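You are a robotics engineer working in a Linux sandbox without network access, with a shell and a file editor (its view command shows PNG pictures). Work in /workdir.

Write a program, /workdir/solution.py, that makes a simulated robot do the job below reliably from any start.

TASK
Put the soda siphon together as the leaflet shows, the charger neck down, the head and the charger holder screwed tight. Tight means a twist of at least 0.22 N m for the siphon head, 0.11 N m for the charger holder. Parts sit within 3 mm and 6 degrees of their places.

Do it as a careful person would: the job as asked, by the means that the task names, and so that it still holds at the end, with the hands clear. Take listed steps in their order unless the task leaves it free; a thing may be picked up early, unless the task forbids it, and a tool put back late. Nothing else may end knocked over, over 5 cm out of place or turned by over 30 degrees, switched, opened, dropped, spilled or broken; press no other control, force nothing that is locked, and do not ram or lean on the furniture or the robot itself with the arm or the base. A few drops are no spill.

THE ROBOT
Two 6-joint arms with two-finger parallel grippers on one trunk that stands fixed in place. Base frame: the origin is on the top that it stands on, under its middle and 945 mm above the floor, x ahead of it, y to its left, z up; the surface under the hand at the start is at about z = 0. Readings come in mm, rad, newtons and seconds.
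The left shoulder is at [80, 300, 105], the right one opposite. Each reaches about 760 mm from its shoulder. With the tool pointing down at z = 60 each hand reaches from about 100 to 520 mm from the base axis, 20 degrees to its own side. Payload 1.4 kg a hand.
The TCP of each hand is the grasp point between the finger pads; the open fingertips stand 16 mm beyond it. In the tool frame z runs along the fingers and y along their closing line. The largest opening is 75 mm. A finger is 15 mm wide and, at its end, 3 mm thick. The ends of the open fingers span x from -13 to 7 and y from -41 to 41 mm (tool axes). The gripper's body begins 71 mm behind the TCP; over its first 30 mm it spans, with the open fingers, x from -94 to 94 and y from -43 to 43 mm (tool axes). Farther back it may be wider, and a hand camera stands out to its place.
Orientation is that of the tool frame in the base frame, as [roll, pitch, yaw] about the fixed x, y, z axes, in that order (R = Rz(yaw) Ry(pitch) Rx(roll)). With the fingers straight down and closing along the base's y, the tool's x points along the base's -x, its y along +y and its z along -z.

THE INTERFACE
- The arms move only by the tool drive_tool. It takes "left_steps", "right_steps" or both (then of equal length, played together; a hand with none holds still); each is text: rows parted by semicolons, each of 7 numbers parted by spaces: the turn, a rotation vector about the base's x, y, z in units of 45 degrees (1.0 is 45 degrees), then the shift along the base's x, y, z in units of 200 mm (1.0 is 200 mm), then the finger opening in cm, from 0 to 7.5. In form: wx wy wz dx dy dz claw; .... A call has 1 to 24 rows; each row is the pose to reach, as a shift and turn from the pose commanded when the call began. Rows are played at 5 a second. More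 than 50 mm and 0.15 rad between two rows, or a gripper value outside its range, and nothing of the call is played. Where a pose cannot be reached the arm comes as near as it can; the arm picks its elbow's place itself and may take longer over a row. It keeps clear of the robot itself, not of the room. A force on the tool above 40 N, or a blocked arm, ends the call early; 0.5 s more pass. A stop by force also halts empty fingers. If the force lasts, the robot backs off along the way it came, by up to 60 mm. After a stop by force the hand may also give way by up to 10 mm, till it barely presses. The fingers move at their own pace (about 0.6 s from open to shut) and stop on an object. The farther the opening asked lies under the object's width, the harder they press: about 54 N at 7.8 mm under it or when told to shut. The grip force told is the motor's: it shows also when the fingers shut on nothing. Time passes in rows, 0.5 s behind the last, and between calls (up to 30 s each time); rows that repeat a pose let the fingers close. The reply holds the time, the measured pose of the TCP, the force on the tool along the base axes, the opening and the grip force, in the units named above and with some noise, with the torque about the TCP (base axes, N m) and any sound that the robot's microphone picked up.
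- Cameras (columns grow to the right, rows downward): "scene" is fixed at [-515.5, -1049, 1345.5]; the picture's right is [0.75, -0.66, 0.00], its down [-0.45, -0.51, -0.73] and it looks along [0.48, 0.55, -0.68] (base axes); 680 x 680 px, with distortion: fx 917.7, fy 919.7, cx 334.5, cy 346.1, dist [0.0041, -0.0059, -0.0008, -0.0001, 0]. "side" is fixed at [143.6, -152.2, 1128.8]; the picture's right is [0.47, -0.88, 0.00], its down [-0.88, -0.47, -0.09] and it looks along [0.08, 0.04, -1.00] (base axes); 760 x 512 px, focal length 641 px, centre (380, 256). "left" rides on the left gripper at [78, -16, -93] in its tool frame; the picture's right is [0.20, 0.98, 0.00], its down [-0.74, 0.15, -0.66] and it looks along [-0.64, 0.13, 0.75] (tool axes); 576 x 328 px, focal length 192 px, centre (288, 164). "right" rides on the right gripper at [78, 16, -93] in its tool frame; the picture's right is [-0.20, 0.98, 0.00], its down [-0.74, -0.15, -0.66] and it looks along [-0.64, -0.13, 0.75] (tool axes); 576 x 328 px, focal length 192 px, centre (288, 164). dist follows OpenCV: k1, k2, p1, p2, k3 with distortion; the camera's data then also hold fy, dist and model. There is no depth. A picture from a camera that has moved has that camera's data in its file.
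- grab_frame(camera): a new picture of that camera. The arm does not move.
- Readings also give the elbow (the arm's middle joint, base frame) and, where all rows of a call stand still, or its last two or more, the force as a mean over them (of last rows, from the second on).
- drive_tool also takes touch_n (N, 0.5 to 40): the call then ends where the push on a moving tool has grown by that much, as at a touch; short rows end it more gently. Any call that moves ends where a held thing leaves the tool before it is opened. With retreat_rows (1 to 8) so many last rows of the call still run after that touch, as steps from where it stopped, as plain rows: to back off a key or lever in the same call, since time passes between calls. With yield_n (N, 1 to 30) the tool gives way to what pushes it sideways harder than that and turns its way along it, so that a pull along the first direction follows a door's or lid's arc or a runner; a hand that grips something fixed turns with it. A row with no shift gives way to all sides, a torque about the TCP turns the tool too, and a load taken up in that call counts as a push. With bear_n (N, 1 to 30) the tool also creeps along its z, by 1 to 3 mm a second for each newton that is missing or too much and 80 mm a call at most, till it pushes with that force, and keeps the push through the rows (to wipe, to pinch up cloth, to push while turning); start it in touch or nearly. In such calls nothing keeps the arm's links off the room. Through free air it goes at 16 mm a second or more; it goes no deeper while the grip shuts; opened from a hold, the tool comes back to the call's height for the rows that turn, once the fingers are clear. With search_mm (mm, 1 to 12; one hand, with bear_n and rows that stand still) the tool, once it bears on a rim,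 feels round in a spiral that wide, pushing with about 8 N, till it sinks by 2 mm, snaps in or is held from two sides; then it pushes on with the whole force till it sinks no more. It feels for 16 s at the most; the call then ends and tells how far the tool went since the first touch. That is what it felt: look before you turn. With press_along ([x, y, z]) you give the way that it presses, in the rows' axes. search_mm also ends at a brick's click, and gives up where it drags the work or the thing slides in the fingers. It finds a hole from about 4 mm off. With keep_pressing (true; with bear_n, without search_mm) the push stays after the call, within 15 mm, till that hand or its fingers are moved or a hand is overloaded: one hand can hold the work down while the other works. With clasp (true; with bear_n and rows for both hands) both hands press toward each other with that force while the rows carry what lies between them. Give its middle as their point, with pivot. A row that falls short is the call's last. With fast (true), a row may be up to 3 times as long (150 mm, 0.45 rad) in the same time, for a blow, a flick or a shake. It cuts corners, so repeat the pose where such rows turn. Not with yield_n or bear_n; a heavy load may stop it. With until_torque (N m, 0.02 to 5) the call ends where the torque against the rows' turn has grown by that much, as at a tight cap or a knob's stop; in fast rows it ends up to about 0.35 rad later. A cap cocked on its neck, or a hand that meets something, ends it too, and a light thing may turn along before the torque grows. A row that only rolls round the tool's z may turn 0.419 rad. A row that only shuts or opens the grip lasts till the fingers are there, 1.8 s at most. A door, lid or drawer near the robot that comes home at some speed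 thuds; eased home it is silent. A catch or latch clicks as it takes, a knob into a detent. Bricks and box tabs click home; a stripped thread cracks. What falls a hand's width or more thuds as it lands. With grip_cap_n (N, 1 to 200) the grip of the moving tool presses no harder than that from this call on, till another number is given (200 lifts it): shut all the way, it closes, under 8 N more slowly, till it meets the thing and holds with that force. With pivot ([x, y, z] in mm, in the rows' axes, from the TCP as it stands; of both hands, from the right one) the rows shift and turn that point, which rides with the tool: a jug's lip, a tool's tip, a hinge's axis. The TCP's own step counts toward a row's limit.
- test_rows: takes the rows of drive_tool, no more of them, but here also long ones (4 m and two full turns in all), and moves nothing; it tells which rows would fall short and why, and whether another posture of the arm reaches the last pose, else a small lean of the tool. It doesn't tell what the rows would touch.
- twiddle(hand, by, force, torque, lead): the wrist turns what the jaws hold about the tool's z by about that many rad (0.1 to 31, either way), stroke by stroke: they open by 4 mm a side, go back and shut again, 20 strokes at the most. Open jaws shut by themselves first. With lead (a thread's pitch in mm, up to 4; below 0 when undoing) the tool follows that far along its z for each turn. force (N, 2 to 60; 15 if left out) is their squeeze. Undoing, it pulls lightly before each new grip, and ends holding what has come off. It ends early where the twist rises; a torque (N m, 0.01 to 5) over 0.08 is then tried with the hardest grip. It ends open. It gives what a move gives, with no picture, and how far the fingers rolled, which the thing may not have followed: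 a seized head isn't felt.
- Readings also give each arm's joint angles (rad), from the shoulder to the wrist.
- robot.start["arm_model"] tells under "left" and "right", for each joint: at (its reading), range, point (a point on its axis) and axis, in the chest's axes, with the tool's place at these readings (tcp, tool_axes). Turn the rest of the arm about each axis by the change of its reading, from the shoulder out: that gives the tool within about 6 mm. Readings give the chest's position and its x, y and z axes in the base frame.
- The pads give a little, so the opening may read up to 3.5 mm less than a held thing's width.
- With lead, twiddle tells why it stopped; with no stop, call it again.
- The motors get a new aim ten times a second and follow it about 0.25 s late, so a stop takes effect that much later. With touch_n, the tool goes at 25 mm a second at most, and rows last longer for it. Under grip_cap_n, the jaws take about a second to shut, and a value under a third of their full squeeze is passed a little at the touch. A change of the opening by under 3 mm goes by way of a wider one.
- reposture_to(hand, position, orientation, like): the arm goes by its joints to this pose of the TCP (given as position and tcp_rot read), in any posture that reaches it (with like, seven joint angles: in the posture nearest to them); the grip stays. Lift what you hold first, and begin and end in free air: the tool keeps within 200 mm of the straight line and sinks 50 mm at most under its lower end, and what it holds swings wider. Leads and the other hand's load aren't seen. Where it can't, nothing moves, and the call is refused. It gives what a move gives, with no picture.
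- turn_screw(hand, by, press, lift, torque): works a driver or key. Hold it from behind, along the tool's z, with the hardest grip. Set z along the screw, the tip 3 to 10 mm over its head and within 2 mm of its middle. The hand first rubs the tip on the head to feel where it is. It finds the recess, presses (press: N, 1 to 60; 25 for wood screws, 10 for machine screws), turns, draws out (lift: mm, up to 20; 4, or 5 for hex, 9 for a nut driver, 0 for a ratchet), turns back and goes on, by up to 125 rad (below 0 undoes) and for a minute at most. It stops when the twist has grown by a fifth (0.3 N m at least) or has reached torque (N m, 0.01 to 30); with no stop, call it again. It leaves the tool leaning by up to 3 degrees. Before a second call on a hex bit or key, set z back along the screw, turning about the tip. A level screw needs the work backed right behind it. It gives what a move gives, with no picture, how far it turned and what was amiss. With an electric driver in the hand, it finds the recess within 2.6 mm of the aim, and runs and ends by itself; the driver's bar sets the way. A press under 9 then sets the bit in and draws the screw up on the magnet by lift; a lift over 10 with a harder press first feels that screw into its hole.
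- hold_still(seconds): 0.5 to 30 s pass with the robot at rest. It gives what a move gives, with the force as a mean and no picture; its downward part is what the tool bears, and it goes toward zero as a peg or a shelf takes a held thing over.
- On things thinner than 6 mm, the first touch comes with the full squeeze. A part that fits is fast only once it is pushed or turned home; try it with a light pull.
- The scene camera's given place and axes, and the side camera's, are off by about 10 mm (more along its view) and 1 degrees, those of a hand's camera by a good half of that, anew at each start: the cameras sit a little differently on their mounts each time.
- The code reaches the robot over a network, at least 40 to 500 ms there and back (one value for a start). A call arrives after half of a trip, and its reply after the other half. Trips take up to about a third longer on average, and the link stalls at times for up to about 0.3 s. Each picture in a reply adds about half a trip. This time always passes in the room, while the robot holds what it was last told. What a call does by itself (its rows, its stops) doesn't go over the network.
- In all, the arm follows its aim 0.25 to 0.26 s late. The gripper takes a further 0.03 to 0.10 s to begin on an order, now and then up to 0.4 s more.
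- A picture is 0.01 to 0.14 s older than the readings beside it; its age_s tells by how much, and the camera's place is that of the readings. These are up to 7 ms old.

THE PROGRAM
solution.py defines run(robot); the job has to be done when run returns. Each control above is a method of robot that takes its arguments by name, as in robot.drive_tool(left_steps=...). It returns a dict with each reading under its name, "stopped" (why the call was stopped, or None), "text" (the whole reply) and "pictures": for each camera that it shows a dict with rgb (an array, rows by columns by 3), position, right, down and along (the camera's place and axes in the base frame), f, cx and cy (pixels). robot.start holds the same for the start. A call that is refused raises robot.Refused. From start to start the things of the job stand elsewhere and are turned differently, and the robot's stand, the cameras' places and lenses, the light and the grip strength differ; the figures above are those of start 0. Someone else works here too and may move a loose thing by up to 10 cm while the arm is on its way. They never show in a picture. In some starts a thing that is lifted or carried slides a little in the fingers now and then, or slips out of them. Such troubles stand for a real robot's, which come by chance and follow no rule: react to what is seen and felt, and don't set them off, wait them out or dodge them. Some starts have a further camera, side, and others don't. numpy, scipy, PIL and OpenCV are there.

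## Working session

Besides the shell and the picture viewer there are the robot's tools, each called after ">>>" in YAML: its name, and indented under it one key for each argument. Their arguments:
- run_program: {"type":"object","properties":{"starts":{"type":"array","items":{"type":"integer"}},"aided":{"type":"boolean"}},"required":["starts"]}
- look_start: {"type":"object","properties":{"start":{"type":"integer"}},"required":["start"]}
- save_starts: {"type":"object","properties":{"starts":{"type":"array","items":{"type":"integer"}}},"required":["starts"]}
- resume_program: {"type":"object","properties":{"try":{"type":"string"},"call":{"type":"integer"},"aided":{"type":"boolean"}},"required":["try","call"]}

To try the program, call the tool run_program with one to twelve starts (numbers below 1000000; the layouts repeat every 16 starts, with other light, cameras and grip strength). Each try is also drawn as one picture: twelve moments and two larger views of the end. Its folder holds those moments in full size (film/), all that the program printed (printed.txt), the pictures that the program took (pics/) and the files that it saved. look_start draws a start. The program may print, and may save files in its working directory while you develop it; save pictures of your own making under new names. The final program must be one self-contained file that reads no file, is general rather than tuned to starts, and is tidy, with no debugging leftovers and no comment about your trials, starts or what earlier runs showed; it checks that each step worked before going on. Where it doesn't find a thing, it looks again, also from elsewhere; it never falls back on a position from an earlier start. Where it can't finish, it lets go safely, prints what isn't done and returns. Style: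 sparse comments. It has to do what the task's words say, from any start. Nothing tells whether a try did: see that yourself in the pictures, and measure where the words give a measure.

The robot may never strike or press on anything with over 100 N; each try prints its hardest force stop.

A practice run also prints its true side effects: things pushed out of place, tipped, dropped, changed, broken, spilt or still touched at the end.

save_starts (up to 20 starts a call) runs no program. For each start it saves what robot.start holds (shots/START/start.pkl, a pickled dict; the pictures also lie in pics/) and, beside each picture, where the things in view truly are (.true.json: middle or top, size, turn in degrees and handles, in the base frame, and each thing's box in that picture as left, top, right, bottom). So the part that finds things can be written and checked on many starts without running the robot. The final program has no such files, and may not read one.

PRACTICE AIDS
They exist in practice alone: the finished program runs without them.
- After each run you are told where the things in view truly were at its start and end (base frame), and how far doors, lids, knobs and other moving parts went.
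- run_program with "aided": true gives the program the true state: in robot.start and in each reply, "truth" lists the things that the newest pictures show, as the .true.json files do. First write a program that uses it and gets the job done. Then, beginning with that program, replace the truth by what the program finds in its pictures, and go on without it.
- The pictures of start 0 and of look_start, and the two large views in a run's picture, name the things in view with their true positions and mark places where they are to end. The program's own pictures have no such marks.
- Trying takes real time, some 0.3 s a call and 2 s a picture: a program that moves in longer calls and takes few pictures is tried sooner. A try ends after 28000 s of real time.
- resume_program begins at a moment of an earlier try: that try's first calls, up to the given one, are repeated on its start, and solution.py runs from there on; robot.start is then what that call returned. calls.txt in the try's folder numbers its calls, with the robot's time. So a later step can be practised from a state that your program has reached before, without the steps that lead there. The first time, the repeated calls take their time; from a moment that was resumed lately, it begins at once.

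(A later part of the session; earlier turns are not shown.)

```bash
cd /workdir && wc -l src/*.py wrap.py mock.py && cat mk.sh && cat src/a_geom.py src/b_vision.py
```

```text
   204 src/a_geom.py
   374 src/b_vision.py
   270 src/c_world.py
   217 src/d_motion.py
   164 src/e_search.py
   228 src/f_handle.py
   375 src/g_job.py
    82 wrap.py
   126 mock.py
  2040 total
#!/bin/bash
cd /workdir; cat src/[a-z]_*.py wrap.py "$@" > solution.py
"""Assemble a soda siphon with two arms: sleeve, riser tube, head, charger, holder.

Lengths are in mm, angles in rad. A round part's pose is the middle of its lower end and its axis.
"""
from collections import namedtuple
from contextlib import contextmanager, suppress
from dataclasses import dataclass, field, replace
from functools import cache, cached_property, lru_cache

import cv2
import numpy as np
from numpy.lib.stride_tricks import sliding_window_view
from scipy.spatial.transform import Rotation

UP = np.array([0.0, 0.0, 1.0])
DEG = np.pi / 180


class Trouble(Exception):
    """A step did not work out."""


@contextmanager
def suppose(thing, **changes):
    """Let a thing's attributes be other than they are, for planning."""
    kept = {name: getattr(thing, name) for name in changes}
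    vars(thing).update(changes)
    try:
        yield
    finally:
        vars(thing).update(kept)


def norm(v):
    return np.sqrt(np.square(v).sum(-1))


def unit(v):
    v = np.asarray(v, float)
    return v / (norm(v)[..., None] + 1e-12)


def dot(a, b):
    return (a * b).sum(-1)


def across(v, axis):
    return v - dot(v, axis)[..., None] * axis


def skew(v):
    return np.array([[0, -v[2], v[1]], [v[2], 0, -v[0]], [-v[1], v[0], 0]])


def turn(rotvec):
    return Rotation.from_rotvec(np.reshape(rotvec, (-1, 3))).as_matrix().reshape(np.shape(rotvec) + (3,))


def rotvec(R):
    return Rotation.from_matrix(R).as_rotvec()


def swing(a, b):
    """The shortest turn that takes direction a to b, as a rotation vector."""
    c = np.cross(a, b)
    return unit(c) * np.arctan2(norm(c), dot(a, b))[..., None]


def level(azimuth):
    return np.stack([np.cos(azimuth), np.sin(azimuth), 0 * azimuth], -1)


def bearing(v):
    return np.arctan2(v[..., 1], v[..., 0])


def slanted(ahead, tilt, axis=UP):
    """Tool axes that point down `axis`, raised by `tilt` toward `ahead`, the jaws across both."""
    c, s = (np.asarray(f(tilt))[..., None] for f in (np.cos, np.sin))
    x, z = -ahead * c - axis * s, ahead * s - axis * c
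    return np.stack([x, np.cross(z, x), z], -1)


def basis(axis, side):
    side = unit(across(np.asarray(side, float), axis))
    return np.stack([axis, side, np.cross(axis, side)], -1)


def grid(*axes):
    return np.stack(np.meshgrid(*axes, indexing='ij'), -1).reshape(-1, len(axes))


def span(limit, step):
    n = int(limit / step + 0.5)
    return np.arange(-n, n + 1) * float(step)


# ---------------------------------------------------------------- the arm's build

ARM_BASE = np.array([60.0, 300.0, 0.0])
SHOULDER_OUT, SHOULDER_UP, UPPER_ARM, FOREARM, FOREARM_RISE = 20.0, 105.1, 264.0, 245.0, 60.0
WRIST, HAND, CRANK = 74.0, 166.3, 44.0
JOINT_LOW = np.array([-2.583, -1.536, 0.035, -1.536, 0.035, -2.059])
JOINT_HIGH = np.array([3.019, 2.059, 3.054, 1.536, 3.107, 2.059])
FULL_OPEN = 75.0


def links(q, side):
    """Joint centres, tool place and tool axes for joint angles q (..., 6); the right arm mirrors the left."""
    out = level(-q[..., 0])
    normal = np.cross(UP, out)

    def pitched(a):
        return out * np.sin(a)[..., None] + UP * np.cos(a)[..., None]

    fore, wrist = q[..., 1] + q[..., 2], q[..., 1] + q[..., 2] + q[..., 3]
    shoulder = ARM_BASE + SHOULDER_OUT * out + SHOULDER_UP * UP
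    elbow = shoulder + UPPER_ARM * pitched(q[..., 1])
    crook = elbow + FOREARM_RISE * pitched(fore - np.pi / 2)
    pitch = crook + FOREARM * pitched(fore)
    u, v = pitched(wrist), pitched(wrist - np.pi / 2)
    yaw = pitch + WRIST * u
    s5, c5, s6, c6 = (f(q[..., i])[..., None] for i in (4, 5) for f in (np.sin, np.cos))
    z, y = u * s5 - normal * c5, normal * s5 + u * c5
    x, y = -v * c6 - y * s6, y * c6 - v * s6
    mirror = np.array([1, side, 1])
    joints = np.stack([shoulder, elbow, crook + 45 * pitched(fore), pitch, yaw + 60 * v, yaw], -2) * mirror
    return joints, (yaw + HAND * z + CRANK * x) * mirror, np.stack([x, y * side, z], -1) * mirror[:, None]


def forward(q, side):
    return links(q, side)[1:]


def inverse(p, R, side):
    """Joint angles for tool poses, and how far they stay inside the arm's range (below 0: out of reach)."""
    mirror = np.array([1, side, 1])
    x, z = R[..., 0] * mirror, R[..., 2] * mirror
    yaw = p * mirror - HAND * z - CRANK * x - ARM_BASE
    x, z = np.broadcast_to(x, yaw.shape), np.broadcast_to(z, yaw.shape)
    q1 = -bearing(yaw)
    out = level(-q1)
    normal = np.cross(UP, out)
    q5 = np.arccos(np.clip(-dot(z, normal), -1, 1))
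    wrist = np.arctan2(dot(z, out), z[..., 2]) % (2 * np.pi)
    r = dot(yaw, out) - SHOULDER_OUT - WRIST * np.sin(wrist)
    h = yaw[..., 2] - SHOULDER_UP - WRIST * np.cos(wrist)
    reach, fore = np.hypot(r, h), np.hypot(FOREARM, FOREARM_RISE)
    bend = np.arccos(np.clip((reach ** 2 - UPPER_ARM ** 2 - fore ** 2) / (2 * UPPER_ARM * fore), -1, 1))
    q2 = np.arctan2(r, h) - np.arctan2(fore * np.sin(bend), UPPER_ARM + fore * np.cos(bend))
    q3 = bend + np.arctan2(FOREARM_RISE, FOREARM)
    v = -out * np.cos(wrist)[..., None] + UP * np.sin(wrist)[..., None]
    q6 = np.arctan2(-dot(x, np.cross(v, z)), -dot(x, v))
    q = np.stack([q1, q2, q3, wrist - q2 - q3, q5, q6], -1)
    room = np.minimum(q - JOINT_LOW, JOINT_HIGH - q).min(-1)
    return q, np.minimum(room, np.minimum(bend - 0.3, np.sin(q5) - 0.25))


def jacobian(q, side):
    """Shift and turn of the tool for each joint (6 by 6)."""
    p, R = forward(q + np.vstack([np.zeros(6), 1e-5 * np.eye(6)]), side)
    return np.hstack([p[1:] - p[0], rotvec(R[1:] @ R[0].T)]).T / 1e-5


def beads(a, b, n):
    return np.linspace(np.array(a, float), np.array(b, float), n)


def hand_balls(opening, side):
    """Balls (x, y, z, radius) that cover gripper, camera and, last, the fingers, in tool axes."""
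    body = [(x, y, -85, 19) for x in (-76, -44, -10) for y in (-46, -16, 16, 46)]
    body += [(-44, 0, z, 36) for z in (-112, -140)]
    body += list(beads((5, -8 * side, -125, 9), (64, -15 * side, -106, 9), 5)) + [(84, -17 * side, -100, 19)]
    finger = [(-35, 14, -57, 17), (-5, 15, -55, 17), (-24, 6, -30, 11), (-2, 8, -30, 12),
              (-10, 3, -10, 8), (2, 4, -10, 8), (-4, 2, 4, 6), (3, 2, 11, 5)]
    return np.array(body + [(x, s * (y + opening / 2), z, r) for x, y, z, r in finger for s in (1, -1)])


UPPER_BALLS, LINK_BALLS, FINGER_BALLS = 6, 14, 16


def arm_balls(q, side, opening, load=None):
    """Middles (..., n, 3) and radii of balls that cover the arm and what it carries."""
    joints, p, R = links(q, side)
    t = np.linspace(0, 1, UPPER_BALLS)[:, None]
    upper = joints[..., :1, :] * (1 - t) + joints[..., 1:2, :] * t
    fore = joints[..., 2:3, :] * (1 - t) + joints[..., 3:4, :] * t
    hand = hand_balls(opening, side)
    if load is not None:
        hand = np.vstack([hand, load])
    middles = p[..., None, :] + hand[:, :3] @ np.swapaxes(R, -1, -2)
    radii = np.r_[50, 44, 42, 42, 50, 56, 52, 42, 38, 38, 40, 48, 42, 44, hand[:, 3]]
    return np.concatenate([upper, fore, joints[..., 4:, :], middles], -2), radii


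def corner_gap(r, h):
    return np.hypot(np.maximum(r, 0), np.maximum(h, 0)) + np.minimum(np.maximum(r, h), 0)


def ball_gap(X, balls):
    squared = dot(X, X)[..., None] - 2 * X @ balls[:, :3].T + dot(balls[:, :3], balls[:, :3])
    return (np.sqrt(np.abs(squared)) - balls[:, 3]).min(-1)


# ---------------------------------------------------------------- round parts in pictures

class Shape:
    """A solid of revolution: (radius, height) from the bottom up, the heights of its creases, its top holes."""

    def __init__(self, profile, creases=(), holes=()):
        self.profile = np.array(profile, float)
        self.creases, self.holes = tuple(creases), tuple(holes)
        self.radius, self.height = self.profile.max(0)

    def radius_at(self, z):
        heights = np.maximum.accumulate(self.profile[:, 1]) + 1e-6 * np.arange(len(self.profile))
        return np.interp(z, heights, self.profile[:, 0], left=-99, right=-99)

    def gap(self, r, z):
        """About the distance of points (radius, height) from the surface; below 0 inside."""
        a, b = self.profile[:-1], self.profile[1:]
        r, z = r[..., None], z[..., None]
        h = np.maximum(a[:, 1] - z, z - b[:, 1])
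        return corner_gap(r - np.maximum(a[:, 0], b[:, 0]), h).min(-1)

    def topped(self, part, z):
        """This shape with another one set into or onto it, its lower end at height z."""
        upper = part.profile + [0, z]
        if part.profile[0, 0] > self.radius_at(z + 1):
            joint = [self.profile[self.profile[:, 1] < z], [(self.radius_at(z - 0.01), z)], upper]
        else:
            joint = [self.profile, [(part.radius_at(self.height - z - 1), self.height)],
                     upper[upper[:, 1] > self.height - 0.01]]
        profile = np.vstack(joint)
        profile = profile[np.r_[True, norm(np.diff(profile, axis=0)) > 0.05]]
        return Shape(profile, self.creases + tuple(c + z for c in part.creases), part.holes)

    def lying(self, azimuth):
        """Pose on its side, its middle over the origin and its top toward `azimuth`."""
        slopes = span(0.2, 0.002)[:, None]
        heights = (self.profile[:, 0] * np.cos(slopes) - (self.profile[:, 1] - self.height / 2) * np.sin(slopes)).max(1)
        axis = unit(level(azimuth) + UP * np.tan(slopes[heights.argmin()]))
        return UP * heights.min() - axis * self.height / 2, axis

    @lru_cache(3000)
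    def outline(self, out, up, step):
        """Visible edge points and their tangents for an eye `out` along x from the axis and `up` above the bottom."""
        P = np.vstack([[0, self.profile[0, 1]], self.profile, [0, self.height]])
        d = np.diff(P, axis=0)
        length = norm(d)
        nr, nz = d[:, 1] / length, -d[:, 0] / length
        cos = (P[:-1, 0] - nz * (up - P[:-1, 1]) / np.maximum(nr, 1e-9)) / out
        points, tangents = [np.zeros((0, 3))], [np.zeros((0, 3))]
        for k in np.flatnonzero((nr > 1e-3) & (np.abs(cos) < 1)):
            n = max(1, round(length[k] / step))
            rz = P[k] + ((np.arange(n) + 0.5) / n)[:, None] * d[k]
            for sign in (1, -1):
                lift = np.array([[cos[k], sign * np.sqrt(1 - cos[k] ** 2), 0], UP])
                points.append(rz @ lift)
                tangents.append(np.tile(d[k] @ lift / length[k], (n, 1)))
        rings = [(*P[k], k) for k in range(1, len(P) - 1)]
        if up > self.height + 0.15 * out:
            rings += [(r, self.height, 0) for r in self.holes]
        for r, z, k in rings:
            n = max(8, int(2 * np.pi * r / step))
            a = (np.arange(n) + 0.5) * 2 * np.pi / n
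            if k:
                below, above = (nr[j] * (out * np.cos(a) - r) + nz[j] * (up - z) > 0 for j in (k - 1, k))
                convex = d[k - 1, 0] * d[k, 1] > d[k - 1, 1] * d[k, 0]
                crease = any(abs(z - c) < 0.01 for c in self.creases)
                a = a[((below ^ above) & convex) | (below & above & crease)]
            points.append(r * level(a) + z * UP)
            tangents.append(level(a + np.pi / 2))
        X, T = np.vstack(points), np.vstack(tangents)
        ray = X[:, None] + unit([out, 0, up] - X)[:, None] * np.geomspace(1.5, 2.5 * self.radius + 20, 14)[:, None]
        seen = (np.hypot(ray[..., 0], ray[..., 1]) > self.radius_at(ray[..., 2]) - 0.3).all(1)
        return X[seen], T[seen]


BOTTLE = Shape([(42, 0), (42, 5), (40, 9.5), (29.1, 9.7), (29, 138.4), (28.2, 145.3), (26.9, 149.9), (23.7, 156.3),
                (20.7, 160.4), (17.4, 164.7), (17.3, 178), (16.2, 180)], [9.7], [12.3])
SLEEVE = Shape([(11, 0), (11, 50.7), (15.8, 50.7), (15.8, 59)], [50.7, 59], [4.8])
RISER = Shape([(3.5, 0), (3.5, 160.8), (14.3, 160.8), (14.3, 170)])
HEAD = Shape([(23.3, 0), (23.3, 27), (22.4, 36), (21.5, 41.6), (19.2, 45.5), (16.5, 48.6), (12.5, 48.6), (12.5, 64)],
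             [48.6], [9.4])
CHARGER = Shape([(4, 0), (4, 8), (9, 16), (9, 60), (8.1, 62.9), (6.1, 64.5)])
HOLDER = Shape([(16.7, 0), (16.7, 55), (16, 58.4), (14.6, 61.3), (9.8, 63.8), (4, 65)])
HEAD_WITH_LEVER = Shape([(23, 0), (23, 8), (55, 8), (55, 45), (20, 45), (17, 49), (13, 49), (13, 64)])
WHOLE = (-1, 999)

FINGER = np.array([(7.7, 0, 15.7), (-6.8, 0, 11.9), (-48.1, 0, -45), (7.4, 1.95, 17.35), (7.7, 7.3, -12.95),
                   (7.8, 22, -48), (8, 29, -60), (8, 0, -72), (8, 29, -72), (-60, 0, -70)])
FINGER_EDGES = [(0, 1, 3), (1, 2, 14), (3, 4, 7), (4, 5, 10)]
HOUSING = grid((-80, 12), (-60, 60), (-66, -110))


def finger_corners(opening):
    return [(FINGER + [0, opening / 2, 0]) * [1, s, 1] for s in (1, -1)]


DIRECTIONS, SLIDE = 12, 12
TINTS = np.array([[1 / 3, 1 / 3, 1 / 3], [1, -1, 0], [0, 1, -1]]).T


@cache
def slides(reach):
    return grid(span(reach, 1), span(reach, 1))


def in_sight(eye, X, balls, solids):
    """Which lines from `eye` to X miss all balls and solids."""
    ray, length = unit(X - eye), norm(X - eye)[:, None]
    to = balls[:, :3] - eye[..., None, :]
    t = dot(ray[:, None], to)
    clear = ~((dot(to, to) - t ** 2 < balls[:, 3] ** 2) & (t > 0) & (t < length)).any(1)
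    for solid in solids:
        middle, size = solid.bounds()
        t = dot(middle - eye, ray)[:, None]
        near = np.flatnonzero(norm(eye + t * ray - middle) < size)
        t = np.clip(t + np.linspace(-size, size, 40), 0, length - 3)[near]
        clear[near] &= solid.gap(X[near, None] + (t - length[near])[..., None] * ray[near, None]).min(1) > 0.7
    return clear


class View:
    """One picture with its camera: `eye` is its place, the rows of R are right, down and along."""

    def __init__(self, picture):
        self.eye = np.array(picture['position'], float)
        self.R = turn(rotvec(np.array([picture[k] for k in ('right', 'down', 'along')], float)))
        self.focal = np.array([picture['f'], picture.get('fy', picture['f'])])
        self.centre = np.array([picture['cx'], picture['cy']]) - 0.5
        self.rgb = cv2.GaussianBlur(np.asarray(picture['rgb'], np.float32) + 12, (0, 0), 0.7)
        self.free = np.ones(self.rgb.shape[:2], np.float32)
        self.balls, self.solids, self.white = np.zeros((0, 4)), [], None

    def pixels(self, X):
        local = (X - self.eye) @ self.R.T
        return local[..., :2] / np.maximum(local[..., 2:], 1) * self.focal + self.centre

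    def ground(self, uv, z):
        """Where pixels' rays meet the level plane at height z; far off where they miss it."""
        ray = np.c_[(uv - self.centre) / self.focal, np.ones(len(uv))] @ self.R
        t = (z - self.eye[2]) / ray[:, 2:]
        return self.eye + ray * np.where(t > 0, t, 1e4)

    def normals(self, X, T):
        d = unit(self.pixels(X + 0.01 * T) - self.pixels(X))
        return np.stack([-d[..., 1], d[..., 0]], -1)

    def cover(self, X):
        hull = cv2.convexHull(np.round(self.pixels(X)).astype(np.int32))
        cv2.fillConvexPoly(self.free, hull, 0)
        cv2.polylines(self.free, [hull], True, 0, 4)

    @staticmethod
    def read(image, uv):
        flat = uv.reshape(len(uv), -1, 2).astype(np.float32)
        parts = [cv2.remap(image, flat[i:i + 30000], None, cv2.INTER_LINEAR) for i in range(0, len(flat), 30000)]
        return np.concatenate(parts).reshape(uv.shape[:-1] + image.shape[2:])

    def open_at(self, uv):
        inside = ((uv > 2) & (uv < np.array(self.free.shape[::-1]) - 3)).all(-1)
        return inside & (self.read(self.free, uv) > 0.99)

    def likeness(self, rgb, colour):
        """Near 1 for that colour: brightness and two hues beside the counter's, then their spreads."""
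        tint = np.log(np.maximum(rgb, 1) / self.white) @ TINTS
        return np.exp(-(norm((tint - colour[0]) / colour[1]) / 1.5) ** 4)

    def unblocked(self, X):
        return in_sight(self.eye, X, self.balls, self.solids)

    @cached_property
    def edge_maps(self):
        """For each edge direction: near 1 on a clear edge, about 0 in clutter. The last map is `free`."""
        soft = np.log(cv2.GaussianBlur(self.rgb, (0, 0), 0.8))
        gx, gy = (cv2.Sobel(soft, -1, i, 1 - i) / 8 for i in (1, 0))
        xx, xy, yy, maps = dot(gx, gx), dot(gx, gy), dot(gy, gy), []
        for c, s, _ in level(np.arange(DIRECTIONS) * np.pi / DIRECTIONS).tolist():
            a = np.abs(xx * c * c + 2 * xy * c * s + yy * s * s)
            a, b = np.sqrt(a), np.sqrt(np.abs(xx + yy - a))
            maps.append((a - b) / (a + b + 0.03) * self.free)
        return np.pad(maps + [self.free], ((0, 0), (2 * SLIDE,) * 2, (2 * SLIDE,) * 2))

    def sweep(self, uv, n, reach):
        """How well edge points fit the picture when slid by up to `reach` whole pixels: slides and scores."""
        windows = sliding_window_view(self.edge_maps, (2 * reach + 1,) * 2, (1, 2))
        direction = np.round(bearing(n) / np.pi * DIRECTIONS).astype(int) % DIRECTIONS
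        u, v = np.clip(np.round(uv).astype(int) + 2 * SLIDE - reach, 0, np.array(windows.shape[2:0:-1]) - 1).T
        score = windows[direction, v, u].sum(0) / (windows[-1, v, u].sum(0) + 0.1 * len(uv) + 5)
        return slides(reach), score.T.ravel()

    def nearest_edges(self, uv, n, reach):
        """Offset along n to the likeliest edge within `reach` pixels, and its weight."""
        offsets = span(reach + 1, 0.5)
        line = uv[:, None] + offsets[:, None] * n[:, None]
        strip = sum(self.read(self.rgb, line + k * n[:, None, ::-1] * [1, -1]) for k in (-1, 0, 1)) / 3
        g = norm((strip[:, 2:] - strip[:, :-2]) / (strip.mean(1, keepdims=True) + 1))
        before, mid, after, offsets = g[:, :-2], g[:, 1:-1], g[:, 2:], offsets[2:-2]
        merit = ((mid >= before) & (mid > after)) * mid / (mid + 0.06) * np.exp(-(offsets / reach) ** 2)
        i = merit.argmax(1)
        a, b, c, merit = (v[np.arange(len(i)), i] for v in (before, mid, after, merit))
        fine = 0.25 * np.clip((a - c) / np.minimum(a - 2 * b + c, -1e-9), -1, 1)
        return offsets[i] + fine, (merit > 0) * b ** 2 / (b ** 2 + 0.04 ** 2)

    def edge_points(self, shape, p, axis, heights=WHOLE, grain=1.0):
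        up = (self.eye - p) @ axis
        out = self.eye - p - up * axis
        R = np.array([unit(out), skew(axis) @ unit(out), axis])
        out, up = max(round(norm(out) / grain), 1) * grain, round(up / grain) * grain
        reach = np.hypot(out, up - (max(heights[0], 0) + min(heights[1], shape.height)) / 2)
        X, T = shape.outline(out, up, 2.5 * reach / self.focal[0])
        keep = (X[:, 2] > heights[0]) & (X[:, 2] < heights[1])
        return X[keep] @ R + p, T[keep] @ R

    def visible(self, X, T):
        keep = ((X - self.eye) @ self.R[2] > 20) & self.unblocked(X)
        if len(X):
            keep &= self.open_at(self.pixels(X))
        return X[keep], T[keep]


@dataclass
class Sight:
    """A rigid model matched to a picture: turned by R about `pivot`, then shifted."""
    pivot: np.ndarray
    shift: np.ndarray = field(default_factory=lambda: np.zeros(3))
    R: np.ndarray = field(default_factory=lambda: np.eye(3))
    quality = merit = count = reach = 0
    info = prior = p = axis = rest = None

    def moved(self, X):
        return (X - self.pivot) @ self.R.T + self.pivot + self.shift

    def at(self, z):
        return self.p + z * self.axis


def refine(view, model, sight, prior, reaches=(4, 3, 2, 2, 1.5, 1.5)):
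    """Pull a model onto the picture's edges. `model(sight)` gives its edge points and tangents."""
    sight.prior = prior
    for reach in reaches:
        X, T = view.visible(*model(sight))
        if len(X) < 10:
            sight.quality = 0
            break
        n, local = view.normals(X, T), (X - view.eye) @ view.R.T
        offset, weight = view.nearest_edges(view.pixels(X), n, reach)
        g = n * view.focal / local[:, 2:]
        g = np.c_[g, -dot(g, local[:, :2]) / local[:, 2]] @ view.R
        A = np.c_[g, np.cross(X - sight.pivot - sight.shift, g)]
        state, step = np.r_[sight.shift, rotvec(sight.R)], np.zeros(6)
        for _ in range(5):
            miss = offset - A @ step
            w = weight / (1 + (miss / (0.25 * reach + 0.1)) ** 2) ** 2 * min(3, 300 / len(X))
            sight.info = A.T @ (A * w[:, None])
            step = np.linalg.solve(sight.info + prior, A.T @ (w * offset) - prior @ state)
        sight.shift, sight.R = sight.shift + step[:3], turn(step[3:]) @ sight.R
        sight.quality, sight.count = float(np.mean(weight * np.exp(-(miss / 0.7) ** 2))), len(X)
    return sight


def match(view, model, pivot, doubt, lean_doubt, tries=3):
    """Search round a model's expected pose, which is uncertain by `doubt` mm and `lean_doubt` rad."""
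    X, T = model(Sight(pivot))
    keep = view.unblocked(X)
    X, T = X[keep], T[keep]
    ray, depth = unit(pivot - view.eye), (pivot - view.eye) @ view.R[2]
    if len(X) < 10 or depth < 30:
        return Sight(pivot)
    X, T = X[::len(X) // 100 + 1], T[::len(X) // 100 + 1]
    n, pixel = view.normals(X, T), depth / view.focal[0]
    size = np.clip(np.ptp(view.pixels(X), axis=0).max() / 2, 5, 90)
    reach = int(min(SLIDE, 2.5 * doubt / pixel + 1))
    tiles = span(2.4 * doubt, (2 * reach + 1) * pixel)
    places = grid(tiles, tiles, span(2 * doubt, max(2.0 / size * depth, doubt / 2))) @ [view.R[0], view.R[1], ray]
    found = []
    for roll in span(2 * lean_doubt, max(3.0 / size, lean_doubt)):
        R = turn(roll * ray)
        for place in places[(norm(places) < 2.6 * doubt) & (places @ view.R[2] > -0.6 * depth)]:
            slide, score = view.sweep(view.pixels((X - pivot) @ R.T + pivot + place), n, reach)
            best = np.argsort(-score)[:12]
            shifts = place + slide[best] @ view.R[:2] * (depth + place @ view.R[2]) / view.focal[0]
            score = score[best] - 0.01 * (dot(shifts, shifts) / doubt ** 2 + (roll / lean_doubt) ** 2)
            found += zip(score, shifts, [R] * 12)
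    prior = np.diag([doubt ** -2.0] * 3 + [lean_doubt ** -2.0] * 3)
    starts, sights = [], []
    for _, shift, R in sorted(found, key=lambda f: -f[0])[:500]:
        if len(starts) < tries and all(norm(across(shift - s, ray)) > 2.5 * pixel or norm(shift - s) > 3 / size * depth
                                       for s in starts):
            starts.append(shift)
            sights.append(refine(view, model, Sight(pivot, shift, R), prior))
    return max(sights, key=lambda s: s.quality * s.count / (s.count + 15) - 0.005 * dot(s.shift, s.shift) / doubt ** 2)


def find_round(view, shape, p, axis, doubt, lean_doubt, heights=WHOLE):
    def model(sight):
        return view.edge_points(shape, sight.moved(p), sight.R @ axis, heights)

    X, _ = view.visible(*view.edge_points(shape, p, axis, heights))
    pivot = p + axis * (np.mean((X - p) @ axis) if len(X) else shape.height / 2)
    sight = match(view, model, pivot, doubt, lean_doubt)
    sight.p, sight.axis = sight.moved(p), sight.R @ axis
    return sight


def colour_match(view, part, sight):
    """The share of a sighted part that has the part's colour."""
    z = np.linspace(*part.coloured, 5)[:, None, None]
    side = unit(np.cross(sight.axis, sight.pivot - view.eye)) * np.array([[-0.6], [0], [0.6]])
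    X = (sight.at(z) + side * part.shape.radius_at(z)).reshape(-1, 3)
    X = view.visible(X, X)[0]
    return view.likeness(view.read(view.rgb, view.pixels(X)), part.colour).mean() if len(X) > 2 else 0.5


def scan(view, part, rests, within, tries=4):
    """Sightings of a part that rests in one of the poses `rests`, shifted over the counter to places `within`."""
    tint = cv2.dilate(cv2.blur(view.likeness(view.rgb, part.colour), (3, 3)), np.ones((5, 5))) * view.free
    tile, mark = 2 * SLIDE + 1, np.mean(part.coloured)
    corners = grid(*(np.linspace(0, n - tile, n // tile + 1).astype(int) for n in tint.shape[::-1]))
    tint = sliding_window_view(tint, (tile, tile))[corners[:, 1], corners[:, 0]].swapaxes(1, 2).reshape(len(corners), -1)
    tiles, tint = corners[tint.max(1) > 0.5] + SLIDE, tint[tint.max(1) > 0.5]
    found = []
    for foot, axis, heights in rests:
        X = view.ground(tiles, foot[2] + mark * axis[2])
        near = np.flatnonzero((norm(X - view.eye) < 650) & within(X))
        for i in near[view.unblocked(X[near])]:
            E, T = view.edge_points(part.shape, X[i] - mark * axis, axis, heights, grain=20)
            E, T = E[::len(E) // 70 + 1], T[::len(E) // 70 + 1]
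            slide, score = view.sweep(view.pixels(E), view.normals(E, T), SLIDE)
            j = (score * tint[i]).argmax()
            found.append((score[j] * tint[i, j], view.ground(tiles[i] + slide[j:j + 1], X[i, 2])[0], axis, heights))
    sights = []
    for _, middle, axis, heights in sorted(found, key=lambda f: -f[0])[:tries]:
        p, doubt = middle - mark * axis, 0.025 * norm(middle - view.eye)
        sight = refine(view, lambda s: view.edge_points(part.shape, s.moved(p), s.R @ axis, heights),
                       Sight(middle), np.diag([doubt ** -2.0] * 3 + [(4 * DEG) ** -2] * 3))
        sight.p, sight.axis, sight.rest = sight.moved(p), sight.R @ axis, (p, axis, heights)
        sight.merit = sight.quality * sight.count / (sight.count + 12) * min(1, 2 * colour_match(view, part, sight))
        sight.reach = norm(middle - view.eye)
        sights.append(sight)
    return sights


def frame_score(view, corners, places, slack):
    """How well a rectangle's edges fit the picture at each place (x, y, turn), within `slack` pixels."""
    sides = np.roll(corners, -1, 0) - corners
    X = (corners[:, None] + np.linspace(0.05, 0.95, 10)[:, None] * sides[:, None]).reshape(-1, 3)
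    R = np.swapaxes(turn(places[:, 2:] * UP), 1, 2)
    X, T = X @ R + places[:, None] * [1, 1, 0], np.repeat(unit(sides), 10, 0) @ R
    maps = np.array([cv2.dilate(m, np.ones((2 * slack + 1,) * 2)) - cv2.blur(np.abs(m), (25, 25))
                     for m in view.edge_maps[:-1]]) * view.edge_maps[-1]
    direction = np.round(bearing(view.normals(X, T)) / np.pi * DIRECTIONS).astype(int) % DIRECTIONS
    u, v = np.moveaxis(np.clip(view.pixels(X) + 2 * SLIDE + 0.5, 0, np.array(maps.shape[:0:-1]) - 1).astype(int), -1, 0)
    return (maps[direction, v, u] * ((X - view.eye) @ view.R[2] > 50)).sum(1)


def finger_outline(opening):
    X, T = [], []
    for corners in finger_corners(opening):
        for a, b, n in FINGER_EDGES:
            X.append(corners[a] + np.linspace(0.12, 0.88, n)[:, None] * (corners[b] - corners[a]))
            T.append(np.tile(unit(corners[b] - corners[a]), (n, 1)))
    return np.vstack(X), np.vstack(T)


def find_fingers(view):
    """Match the open fingers in a view whose camera is given in tool axes."""
    X, T = finger_outline(FULL_OPEN)
    n, shifts = view.normals(X, T), grid(span(11, 1), span(11, 1), span(22, 2)) @ view.R
    u, v = np.moveaxis(np.round(view.pixels(X + shifts[:, None])).astype(int) + 2 * SLIDE, -1, 0)
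    score = view.edge_maps[np.round(bearing(n) / np.pi * DIRECTIONS).astype(int) % DIRECTIONS, v, u].mean(1)
    sight = Sight(view.eye, shifts[score.argmax()])
    prior = np.diag([8.0 ** -2] * 3 + [(0.5 * DEG) ** -2] * 3)
    return refine(view, lambda s: (s.moved(X), T @ s.R.T), sight, prior)
```

```bash
cd /workdir && cat src/c_world.py
```

```text
# ---------------------------------------------------------------- what is where

CAMERA_AT = np.array([77.9, -15.7, -93.1])
CAMERA_AXES = turn(rotvec([[0.2031, 0.9792, 0], [-0.7385, 0.153, -0.6567], [-0.643, 0.1334, 0.7542]]))
JOINT_OFFSET = np.array([0.9, 0.9, 0.9, 1.2, 1.8, 1.8]) * DEG
JOINT_PLAY = np.array([0.35, 0.3, 0.3, 0.5, 0.7, 0.7]) * DEG
GATE = 6
BLOCK_HALF = np.array([75.0, 30, 26])
MAST = np.c_[beads((0, 0, 110), (-165, 0, 630), 18), np.full(18, 32.0)]


class Arm:
    """`error` holds what the joint readings lack: six lasting offsets, then six of passing play."""

    def __init__(self, name, side, first):
        self.name, self.side, self.slot = name, side, slice(first, first + 12)
        self.error, self.slack = np.zeros(12), np.zeros(6)
        self.eye = CAMERA_AT * [1, side, 1]
        self.lens = np.diag([side, 1, 1]) @ CAMERA_AXES @ np.diag([1, side, 1])
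        self.opening = self.width = FULL_OPEN
        self.read = self.torque = self.white = self.part = self.grip = self.way_out = None
        self.calibrated = False

    @property
    def q(self):
        return self.read + self.error[:6] + self.error[6:]

    def pose(self):
        return forward(self.q, self.side)

    def balls(self):
        X, radii = arm_balls(self.q, self.side, self.width)
        return np.c_[X.reshape(-1, 3), np.resize(radii, X.size // 3)]

    def gaze(self, X):
        p, R = self.pose()
        return unit(X - p - R @ self.eye)

    def reaching(self, p, R):
        return inverse(p, R, self.side)[0]

    def supposed_at(self, q):
        return suppose(self, read=q - (self.q - self.read))

    def correct(self, step):
        self.error += step


class Part:
    """A round part; while `arm` carries it, its pose is kept in tool axes."""

    def __init__(self, name, shape, colour=None, coloured=None, p=None):
        self.name, self.shape, self.hull = name, shape, shape
        self.colour, self.coloured, self.shown = colour, coloured, WHOLE
        self.p, self.axis = p, UP
        self.arm = self.slot = None
        self.lost = False

    def frame(self):
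        return self.arm.pose() if self.arm else (np.zeros(3), np.eye(3))

    def pose(self):
        p, R = self.frame()
        return p + R @ self.p, R @ self.axis

    def at(self, z):
        p, axis = self.pose()
        return p + z * axis

    def bounds(self):
        return self.at(self.shape.height / 2), np.hypot(self.shape.height / 2, self.shape.radius) + 1

    def gap(self, X, hull=False):
        p, axis = self.pose()
        return (self.hull if hull else self.shape).gap(norm(across(X - p, axis)), (X - p) @ axis)

    def balls(self):
        """Balls that cover the part, from its lower end up, in the frame that its pose is kept in."""
        ring, balls = level(np.arange(8) * np.pi / 4) @ (turn(swing(UP, self.axis))).T, []
        for z in np.linspace(4, self.hull.height - 4, int(self.hull.height / 13)):
            radius = self.hull.radius_at(z) + 1
            size = min(radius, z + 10, 31)
            middles = self.p + z * self.axis + (ring * (radius - size) if radius - size > 5 else np.zeros((1, 3)))
            balls.append(np.c_[middles, np.full(len(middles), size)])
        return np.vstack(balls)

    def correct(self, step):
        if self.p is not None:
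            self.p, self.axis = self.p + step[:3], turn(step[3:]) @ self.axis


class Box:
    def __init__(self, *half):
        self.half = np.array(half, float)
        self.p = self.R = self.slot = None

    def bounds(self):
        return self.p, norm(self.half)

    def gap(self, X, hull=False):
        d = np.abs((X - self.p) @ self.R) - self.half
        return norm(np.maximum(d, 0)) + np.minimum(d.max(-1), 0)

    def correct(self, step):
        if self.p is not None:
            self.p = self.p + across(step[:3], UP)


def carry(twist, source, target):
    """A shift and turn (6 rows) about `source`, restated about `target`."""
    return np.vstack([twist[:3] - skew(target - source) @ twist[3:], twist[3:]])


class Belief:
    """One Kalman filter over the arms' joint errors and the parts' poses."""

    def __init__(self, arms, parts):
        self.bodies = list(arms) + list(parts)
        self.P = np.diag(np.r_[JOINT_OFFSET, JOINT_PLAY, JOINT_OFFSET, JOINT_PLAY, np.zeros(6 * len(parts))] ** 2)
        for i, part in enumerate(parts):
            part.slot = slice(24 + 6 * i, 30 + 6 * i)

    def reset(self, part, shift, lean, about=0):
        """Forget a part's past: its point at height `about` is known to `shift`, its axis to `lean`."""
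        self.P[part.slot] = self.P[:, part.slot] = 0
        self.loosen(part, shift, lean, about)

    def tie(self, box, part):
        """A box's place is from now on corrected along with a part's."""
        self.P[box.slot] = self.P[part.slot]
        self.P[:, box.slot] = self.P[:, part.slot]

    def loosen(self, part, shift, lean, about=0):
        L = carry(np.diag(np.r_[np.ones(3) * shift, np.ones(3) * lean]), about * part.axis, np.zeros(3))
        self.P[part.slot, part.slot] += L @ L.T

    def wander(self, arm, travel):
        play = slice(arm.slot.start + 6, arm.slot.stop)
        keep = np.exp(-travel / 0.25)
        arm.error[6:] *= keep
        self.P[play] *= keep[:, None]
        self.P[:, play] *= keep
        self.P[play, play] += np.diag(JOINT_PLAY ** 2 * (1 - keep ** 2) + np.minimum(0.5 * travel, 0.1 * DEG) ** 2)

    def twist(self, body, X):
        """How a body moves at X with the filter's state."""
        H = np.zeros((6, len(self.P)))
        if isinstance(body, Arm):
            H[:, body.slot] = np.tile(carry(jacobian(body.q, body.side), body.pose()[0], X), 2)
            return H
        H[:, body.slot] = carry(np.kron(np.eye(2), body.frame()[1]), body.at(0), X)
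        return H + self.twist(body.arm, X) if body.arm else H

    def spread(self, a, b, X, axis=UP):
        """Covariance of two bodies' relative shift at X and their relative lean."""
        H = self.twist(a, X) - self.twist(b, X)
        H[3:] = across(H[3:].T, axis).T
        return H @ self.P @ H.T

    def doubt(self, a, b, X, axis=UP):
        C = self.spread(a, b, X, axis)
        return tuple(np.sqrt(np.linalg.eigvalsh(C[i:i + 3, i:i + 3])[-1]) for i in (0, 3))

    def update(self, H, miss, noise, gate=np.inf):
        S = np.linalg.inv(H @ self.P @ H.T + noise)
        surprise = np.sqrt(miss @ S @ miss)
        if surprise < gate:
            K = self.P @ H.T @ S
            self.P -= K @ H @ self.P
            self.P = (self.P + self.P.T) / 2
            for body in self.bodies:
                body.correct((K @ miss)[body.slot])
        return surprise

    def observe(self, arm, part, sight, eye, gate):
        ray, reach = unit(sight.pivot - eye), norm(sight.pivot - eye)
        along, sideways = np.outer(ray, ray), np.eye(3) - np.outer(ray, ray)
        noise = np.linalg.inv(sight.info + np.diag([1e-5] * 3 + [1.0] * 3))
        miss = noise @ (sight.info + sight.prior) @ np.r_[sight.shift, rotvec(sight.R)]
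        noise[:3, :3] += (0.0015 * reach) ** 2 * sideways + (0.25 / part.shape.radius * reach) ** 2 * along
        noise[3:, 3:] += (0.25 * DEG) ** 2 * along + (1.0 * DEG) ** 2 * sideways
        return self.update(self.twist(part, sight.pivot) - self.twist(arm, sight.pivot), miss, noise, gate)


class World:
    def __init__(self):
        self.left, self.right = self.arms = Arm('left', 1, 0), Arm('right', -1, 12)
        self.bottle, self.sleeve, self.riser, self.head, self.charger, self.holder = self.parts = (
            Part('bottle', BOTTLE, ((-0.45, 0, 0.02), (0.45, 0.08, 0.08)), (25, 130)),
            Part('measuring sleeve', SLEEVE, ((0, -0.02, -0.02), (0.5, 0.08, 0.08)), (8, 48)),
            Part('riser tube', RISER, ((-0.6, -0.5, -0.5), (0.6, 0.22, 0.18)), (162, 169)),
            Part('siphon head', HEAD, ((-1.25, 0, -0.03), (0.5, 0.1, 0.1)), (6, 36)),
            Part('charger', CHARGER, ((-0.7, 0.22, 0.7), (0.6, 0.13, 0.22)), (26, 58)),
            Part('charger holder', HOLDER, ((-0.8, 0.95, 0.03), (0.6, 0.3, 0.15)), (10, 54)))
        self.head.hull = HEAD_WITH_LEVER
        self.block, self.leaflet = self.boxes = Box(*BLOCK_HALF), Box(157, 218, 46)
        self.belief = Belief(self.arms, self.parts + self.boxes)
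        self.stands = [Part('stand', Shape([(r, 0), (r, 100)]), p=np.array(p, float))
                       for r, p in ((52, ARM_BASE), (52, ARM_BASE * [1, -1, 1]), (54, (0, 0, 0)))]
        self.readings = None

    def other(self, arm):
        return self.right if arm is self.left else self.left

    def solids(self, *but):
        return [s for s in (*self.parts, *self.boxes, *self.stands) if s.p is not None and s not in but]

    def note(self, reply):
        self.readings = {name: value for name, value in reply.items() if name != 'pictures'}
        for arm in self.arms:
            read = np.array(reply[arm.name + '_joint angles'], float)[[0, 1, 3, 4, 5, 6]]
            if arm.read is not None:
                self.belief.wander(arm, np.maximum(np.abs(read - arm.read) - 0.001, 0))
                arm.slack = arm.slack + arm.read - read
            arm.read, arm.width = read, reply[arm.name + '_gripper_width']
            arm.torque = np.array(reply[arm.name + '_ft_torque'], float)

    def hand_view(self, arm, picture):
        """A hand's picture. The camera's seat on the hand is settled by how it sees the open fingers."""
        view = View(picture)
        view.eye, view.R = arm.eye, arm.lens
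        if not arm.calibrated and arm.width > FULL_OPEN - 1:
            sight = find_fingers(view)
            if sight.quality > 0.5:
                arm.eye, arm.lens, arm.calibrated = arm.eye - sight.R.T @ sight.shift, arm.lens @ sight.R, True
            view = View(picture)
            view.eye, view.R = arm.eye, arm.lens
        for piece in finger_corners(arm.width) + [HOUSING]:
            view.cover(piece)
        self.aim(arm, view)
        return view

    def aim(self, arm, view, part=None):
        """Give a hand's picture its camera's present place, and tell it what stands in the way."""
        p, R = arm.pose()
        view.eye, view.R, view.white = p + R @ arm.eye, arm.lens @ R.T, arm.white
        view.balls = np.vstack([self.other(arm).balls(), arm.balls()[:2 * UPPER_BALLS], MAST])
        view.solids = self.solids(part)

    def sight(self, arm, view, part):
        self.aim(arm, view, part)
        p, axis = part.pose()
        doubt, lean = self.belief.doubt(part, arm, part.at(np.clip(part.shown, 0, part.shape.height).mean()), axis)
        return find_round(view, part.shape, p, axis, doubt + 1.5, lean + 1.0 * DEG, part.shown)

    def see(self, arm, view, part, quality=0.45):
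        """Look for a part where it is believed to be; if it is there, learn from it."""
        sight = self.sight(arm, view, part)
        good = sight.quality > quality and sight.count >= 20
        return good and self.belief.observe(arm, part, sight, view.eye, GATE) < GATE

    def unsettle(self, part, shift, lean):
        """Allow that a part has slid between the jaws, or else over the counter."""
        if part.arm:
            self.belief.loosen(part, shift * np.array([1, 0.1, 1]), lean * np.array([0.1, 1, 0.1]), -part.p @ part.axis)
        else:
            self.belief.loosen(part, shift * np.array([1, 1, 0.1]), lean * np.array([0.1, 0.1, 1]), part.shape.height / 2)

    def follow(self, arm, view, part):
        """Like `see`, but the part may have slid a little."""
        if self.see(arm, view, part):
            return True
        kept = self.belief.P.copy()
        self.unsettle(part, 6, 8 * DEG)
        seen = self.see(arm, view, part, 0.55)
        if not seen:
            self.belief.P = kept
        return seen
```

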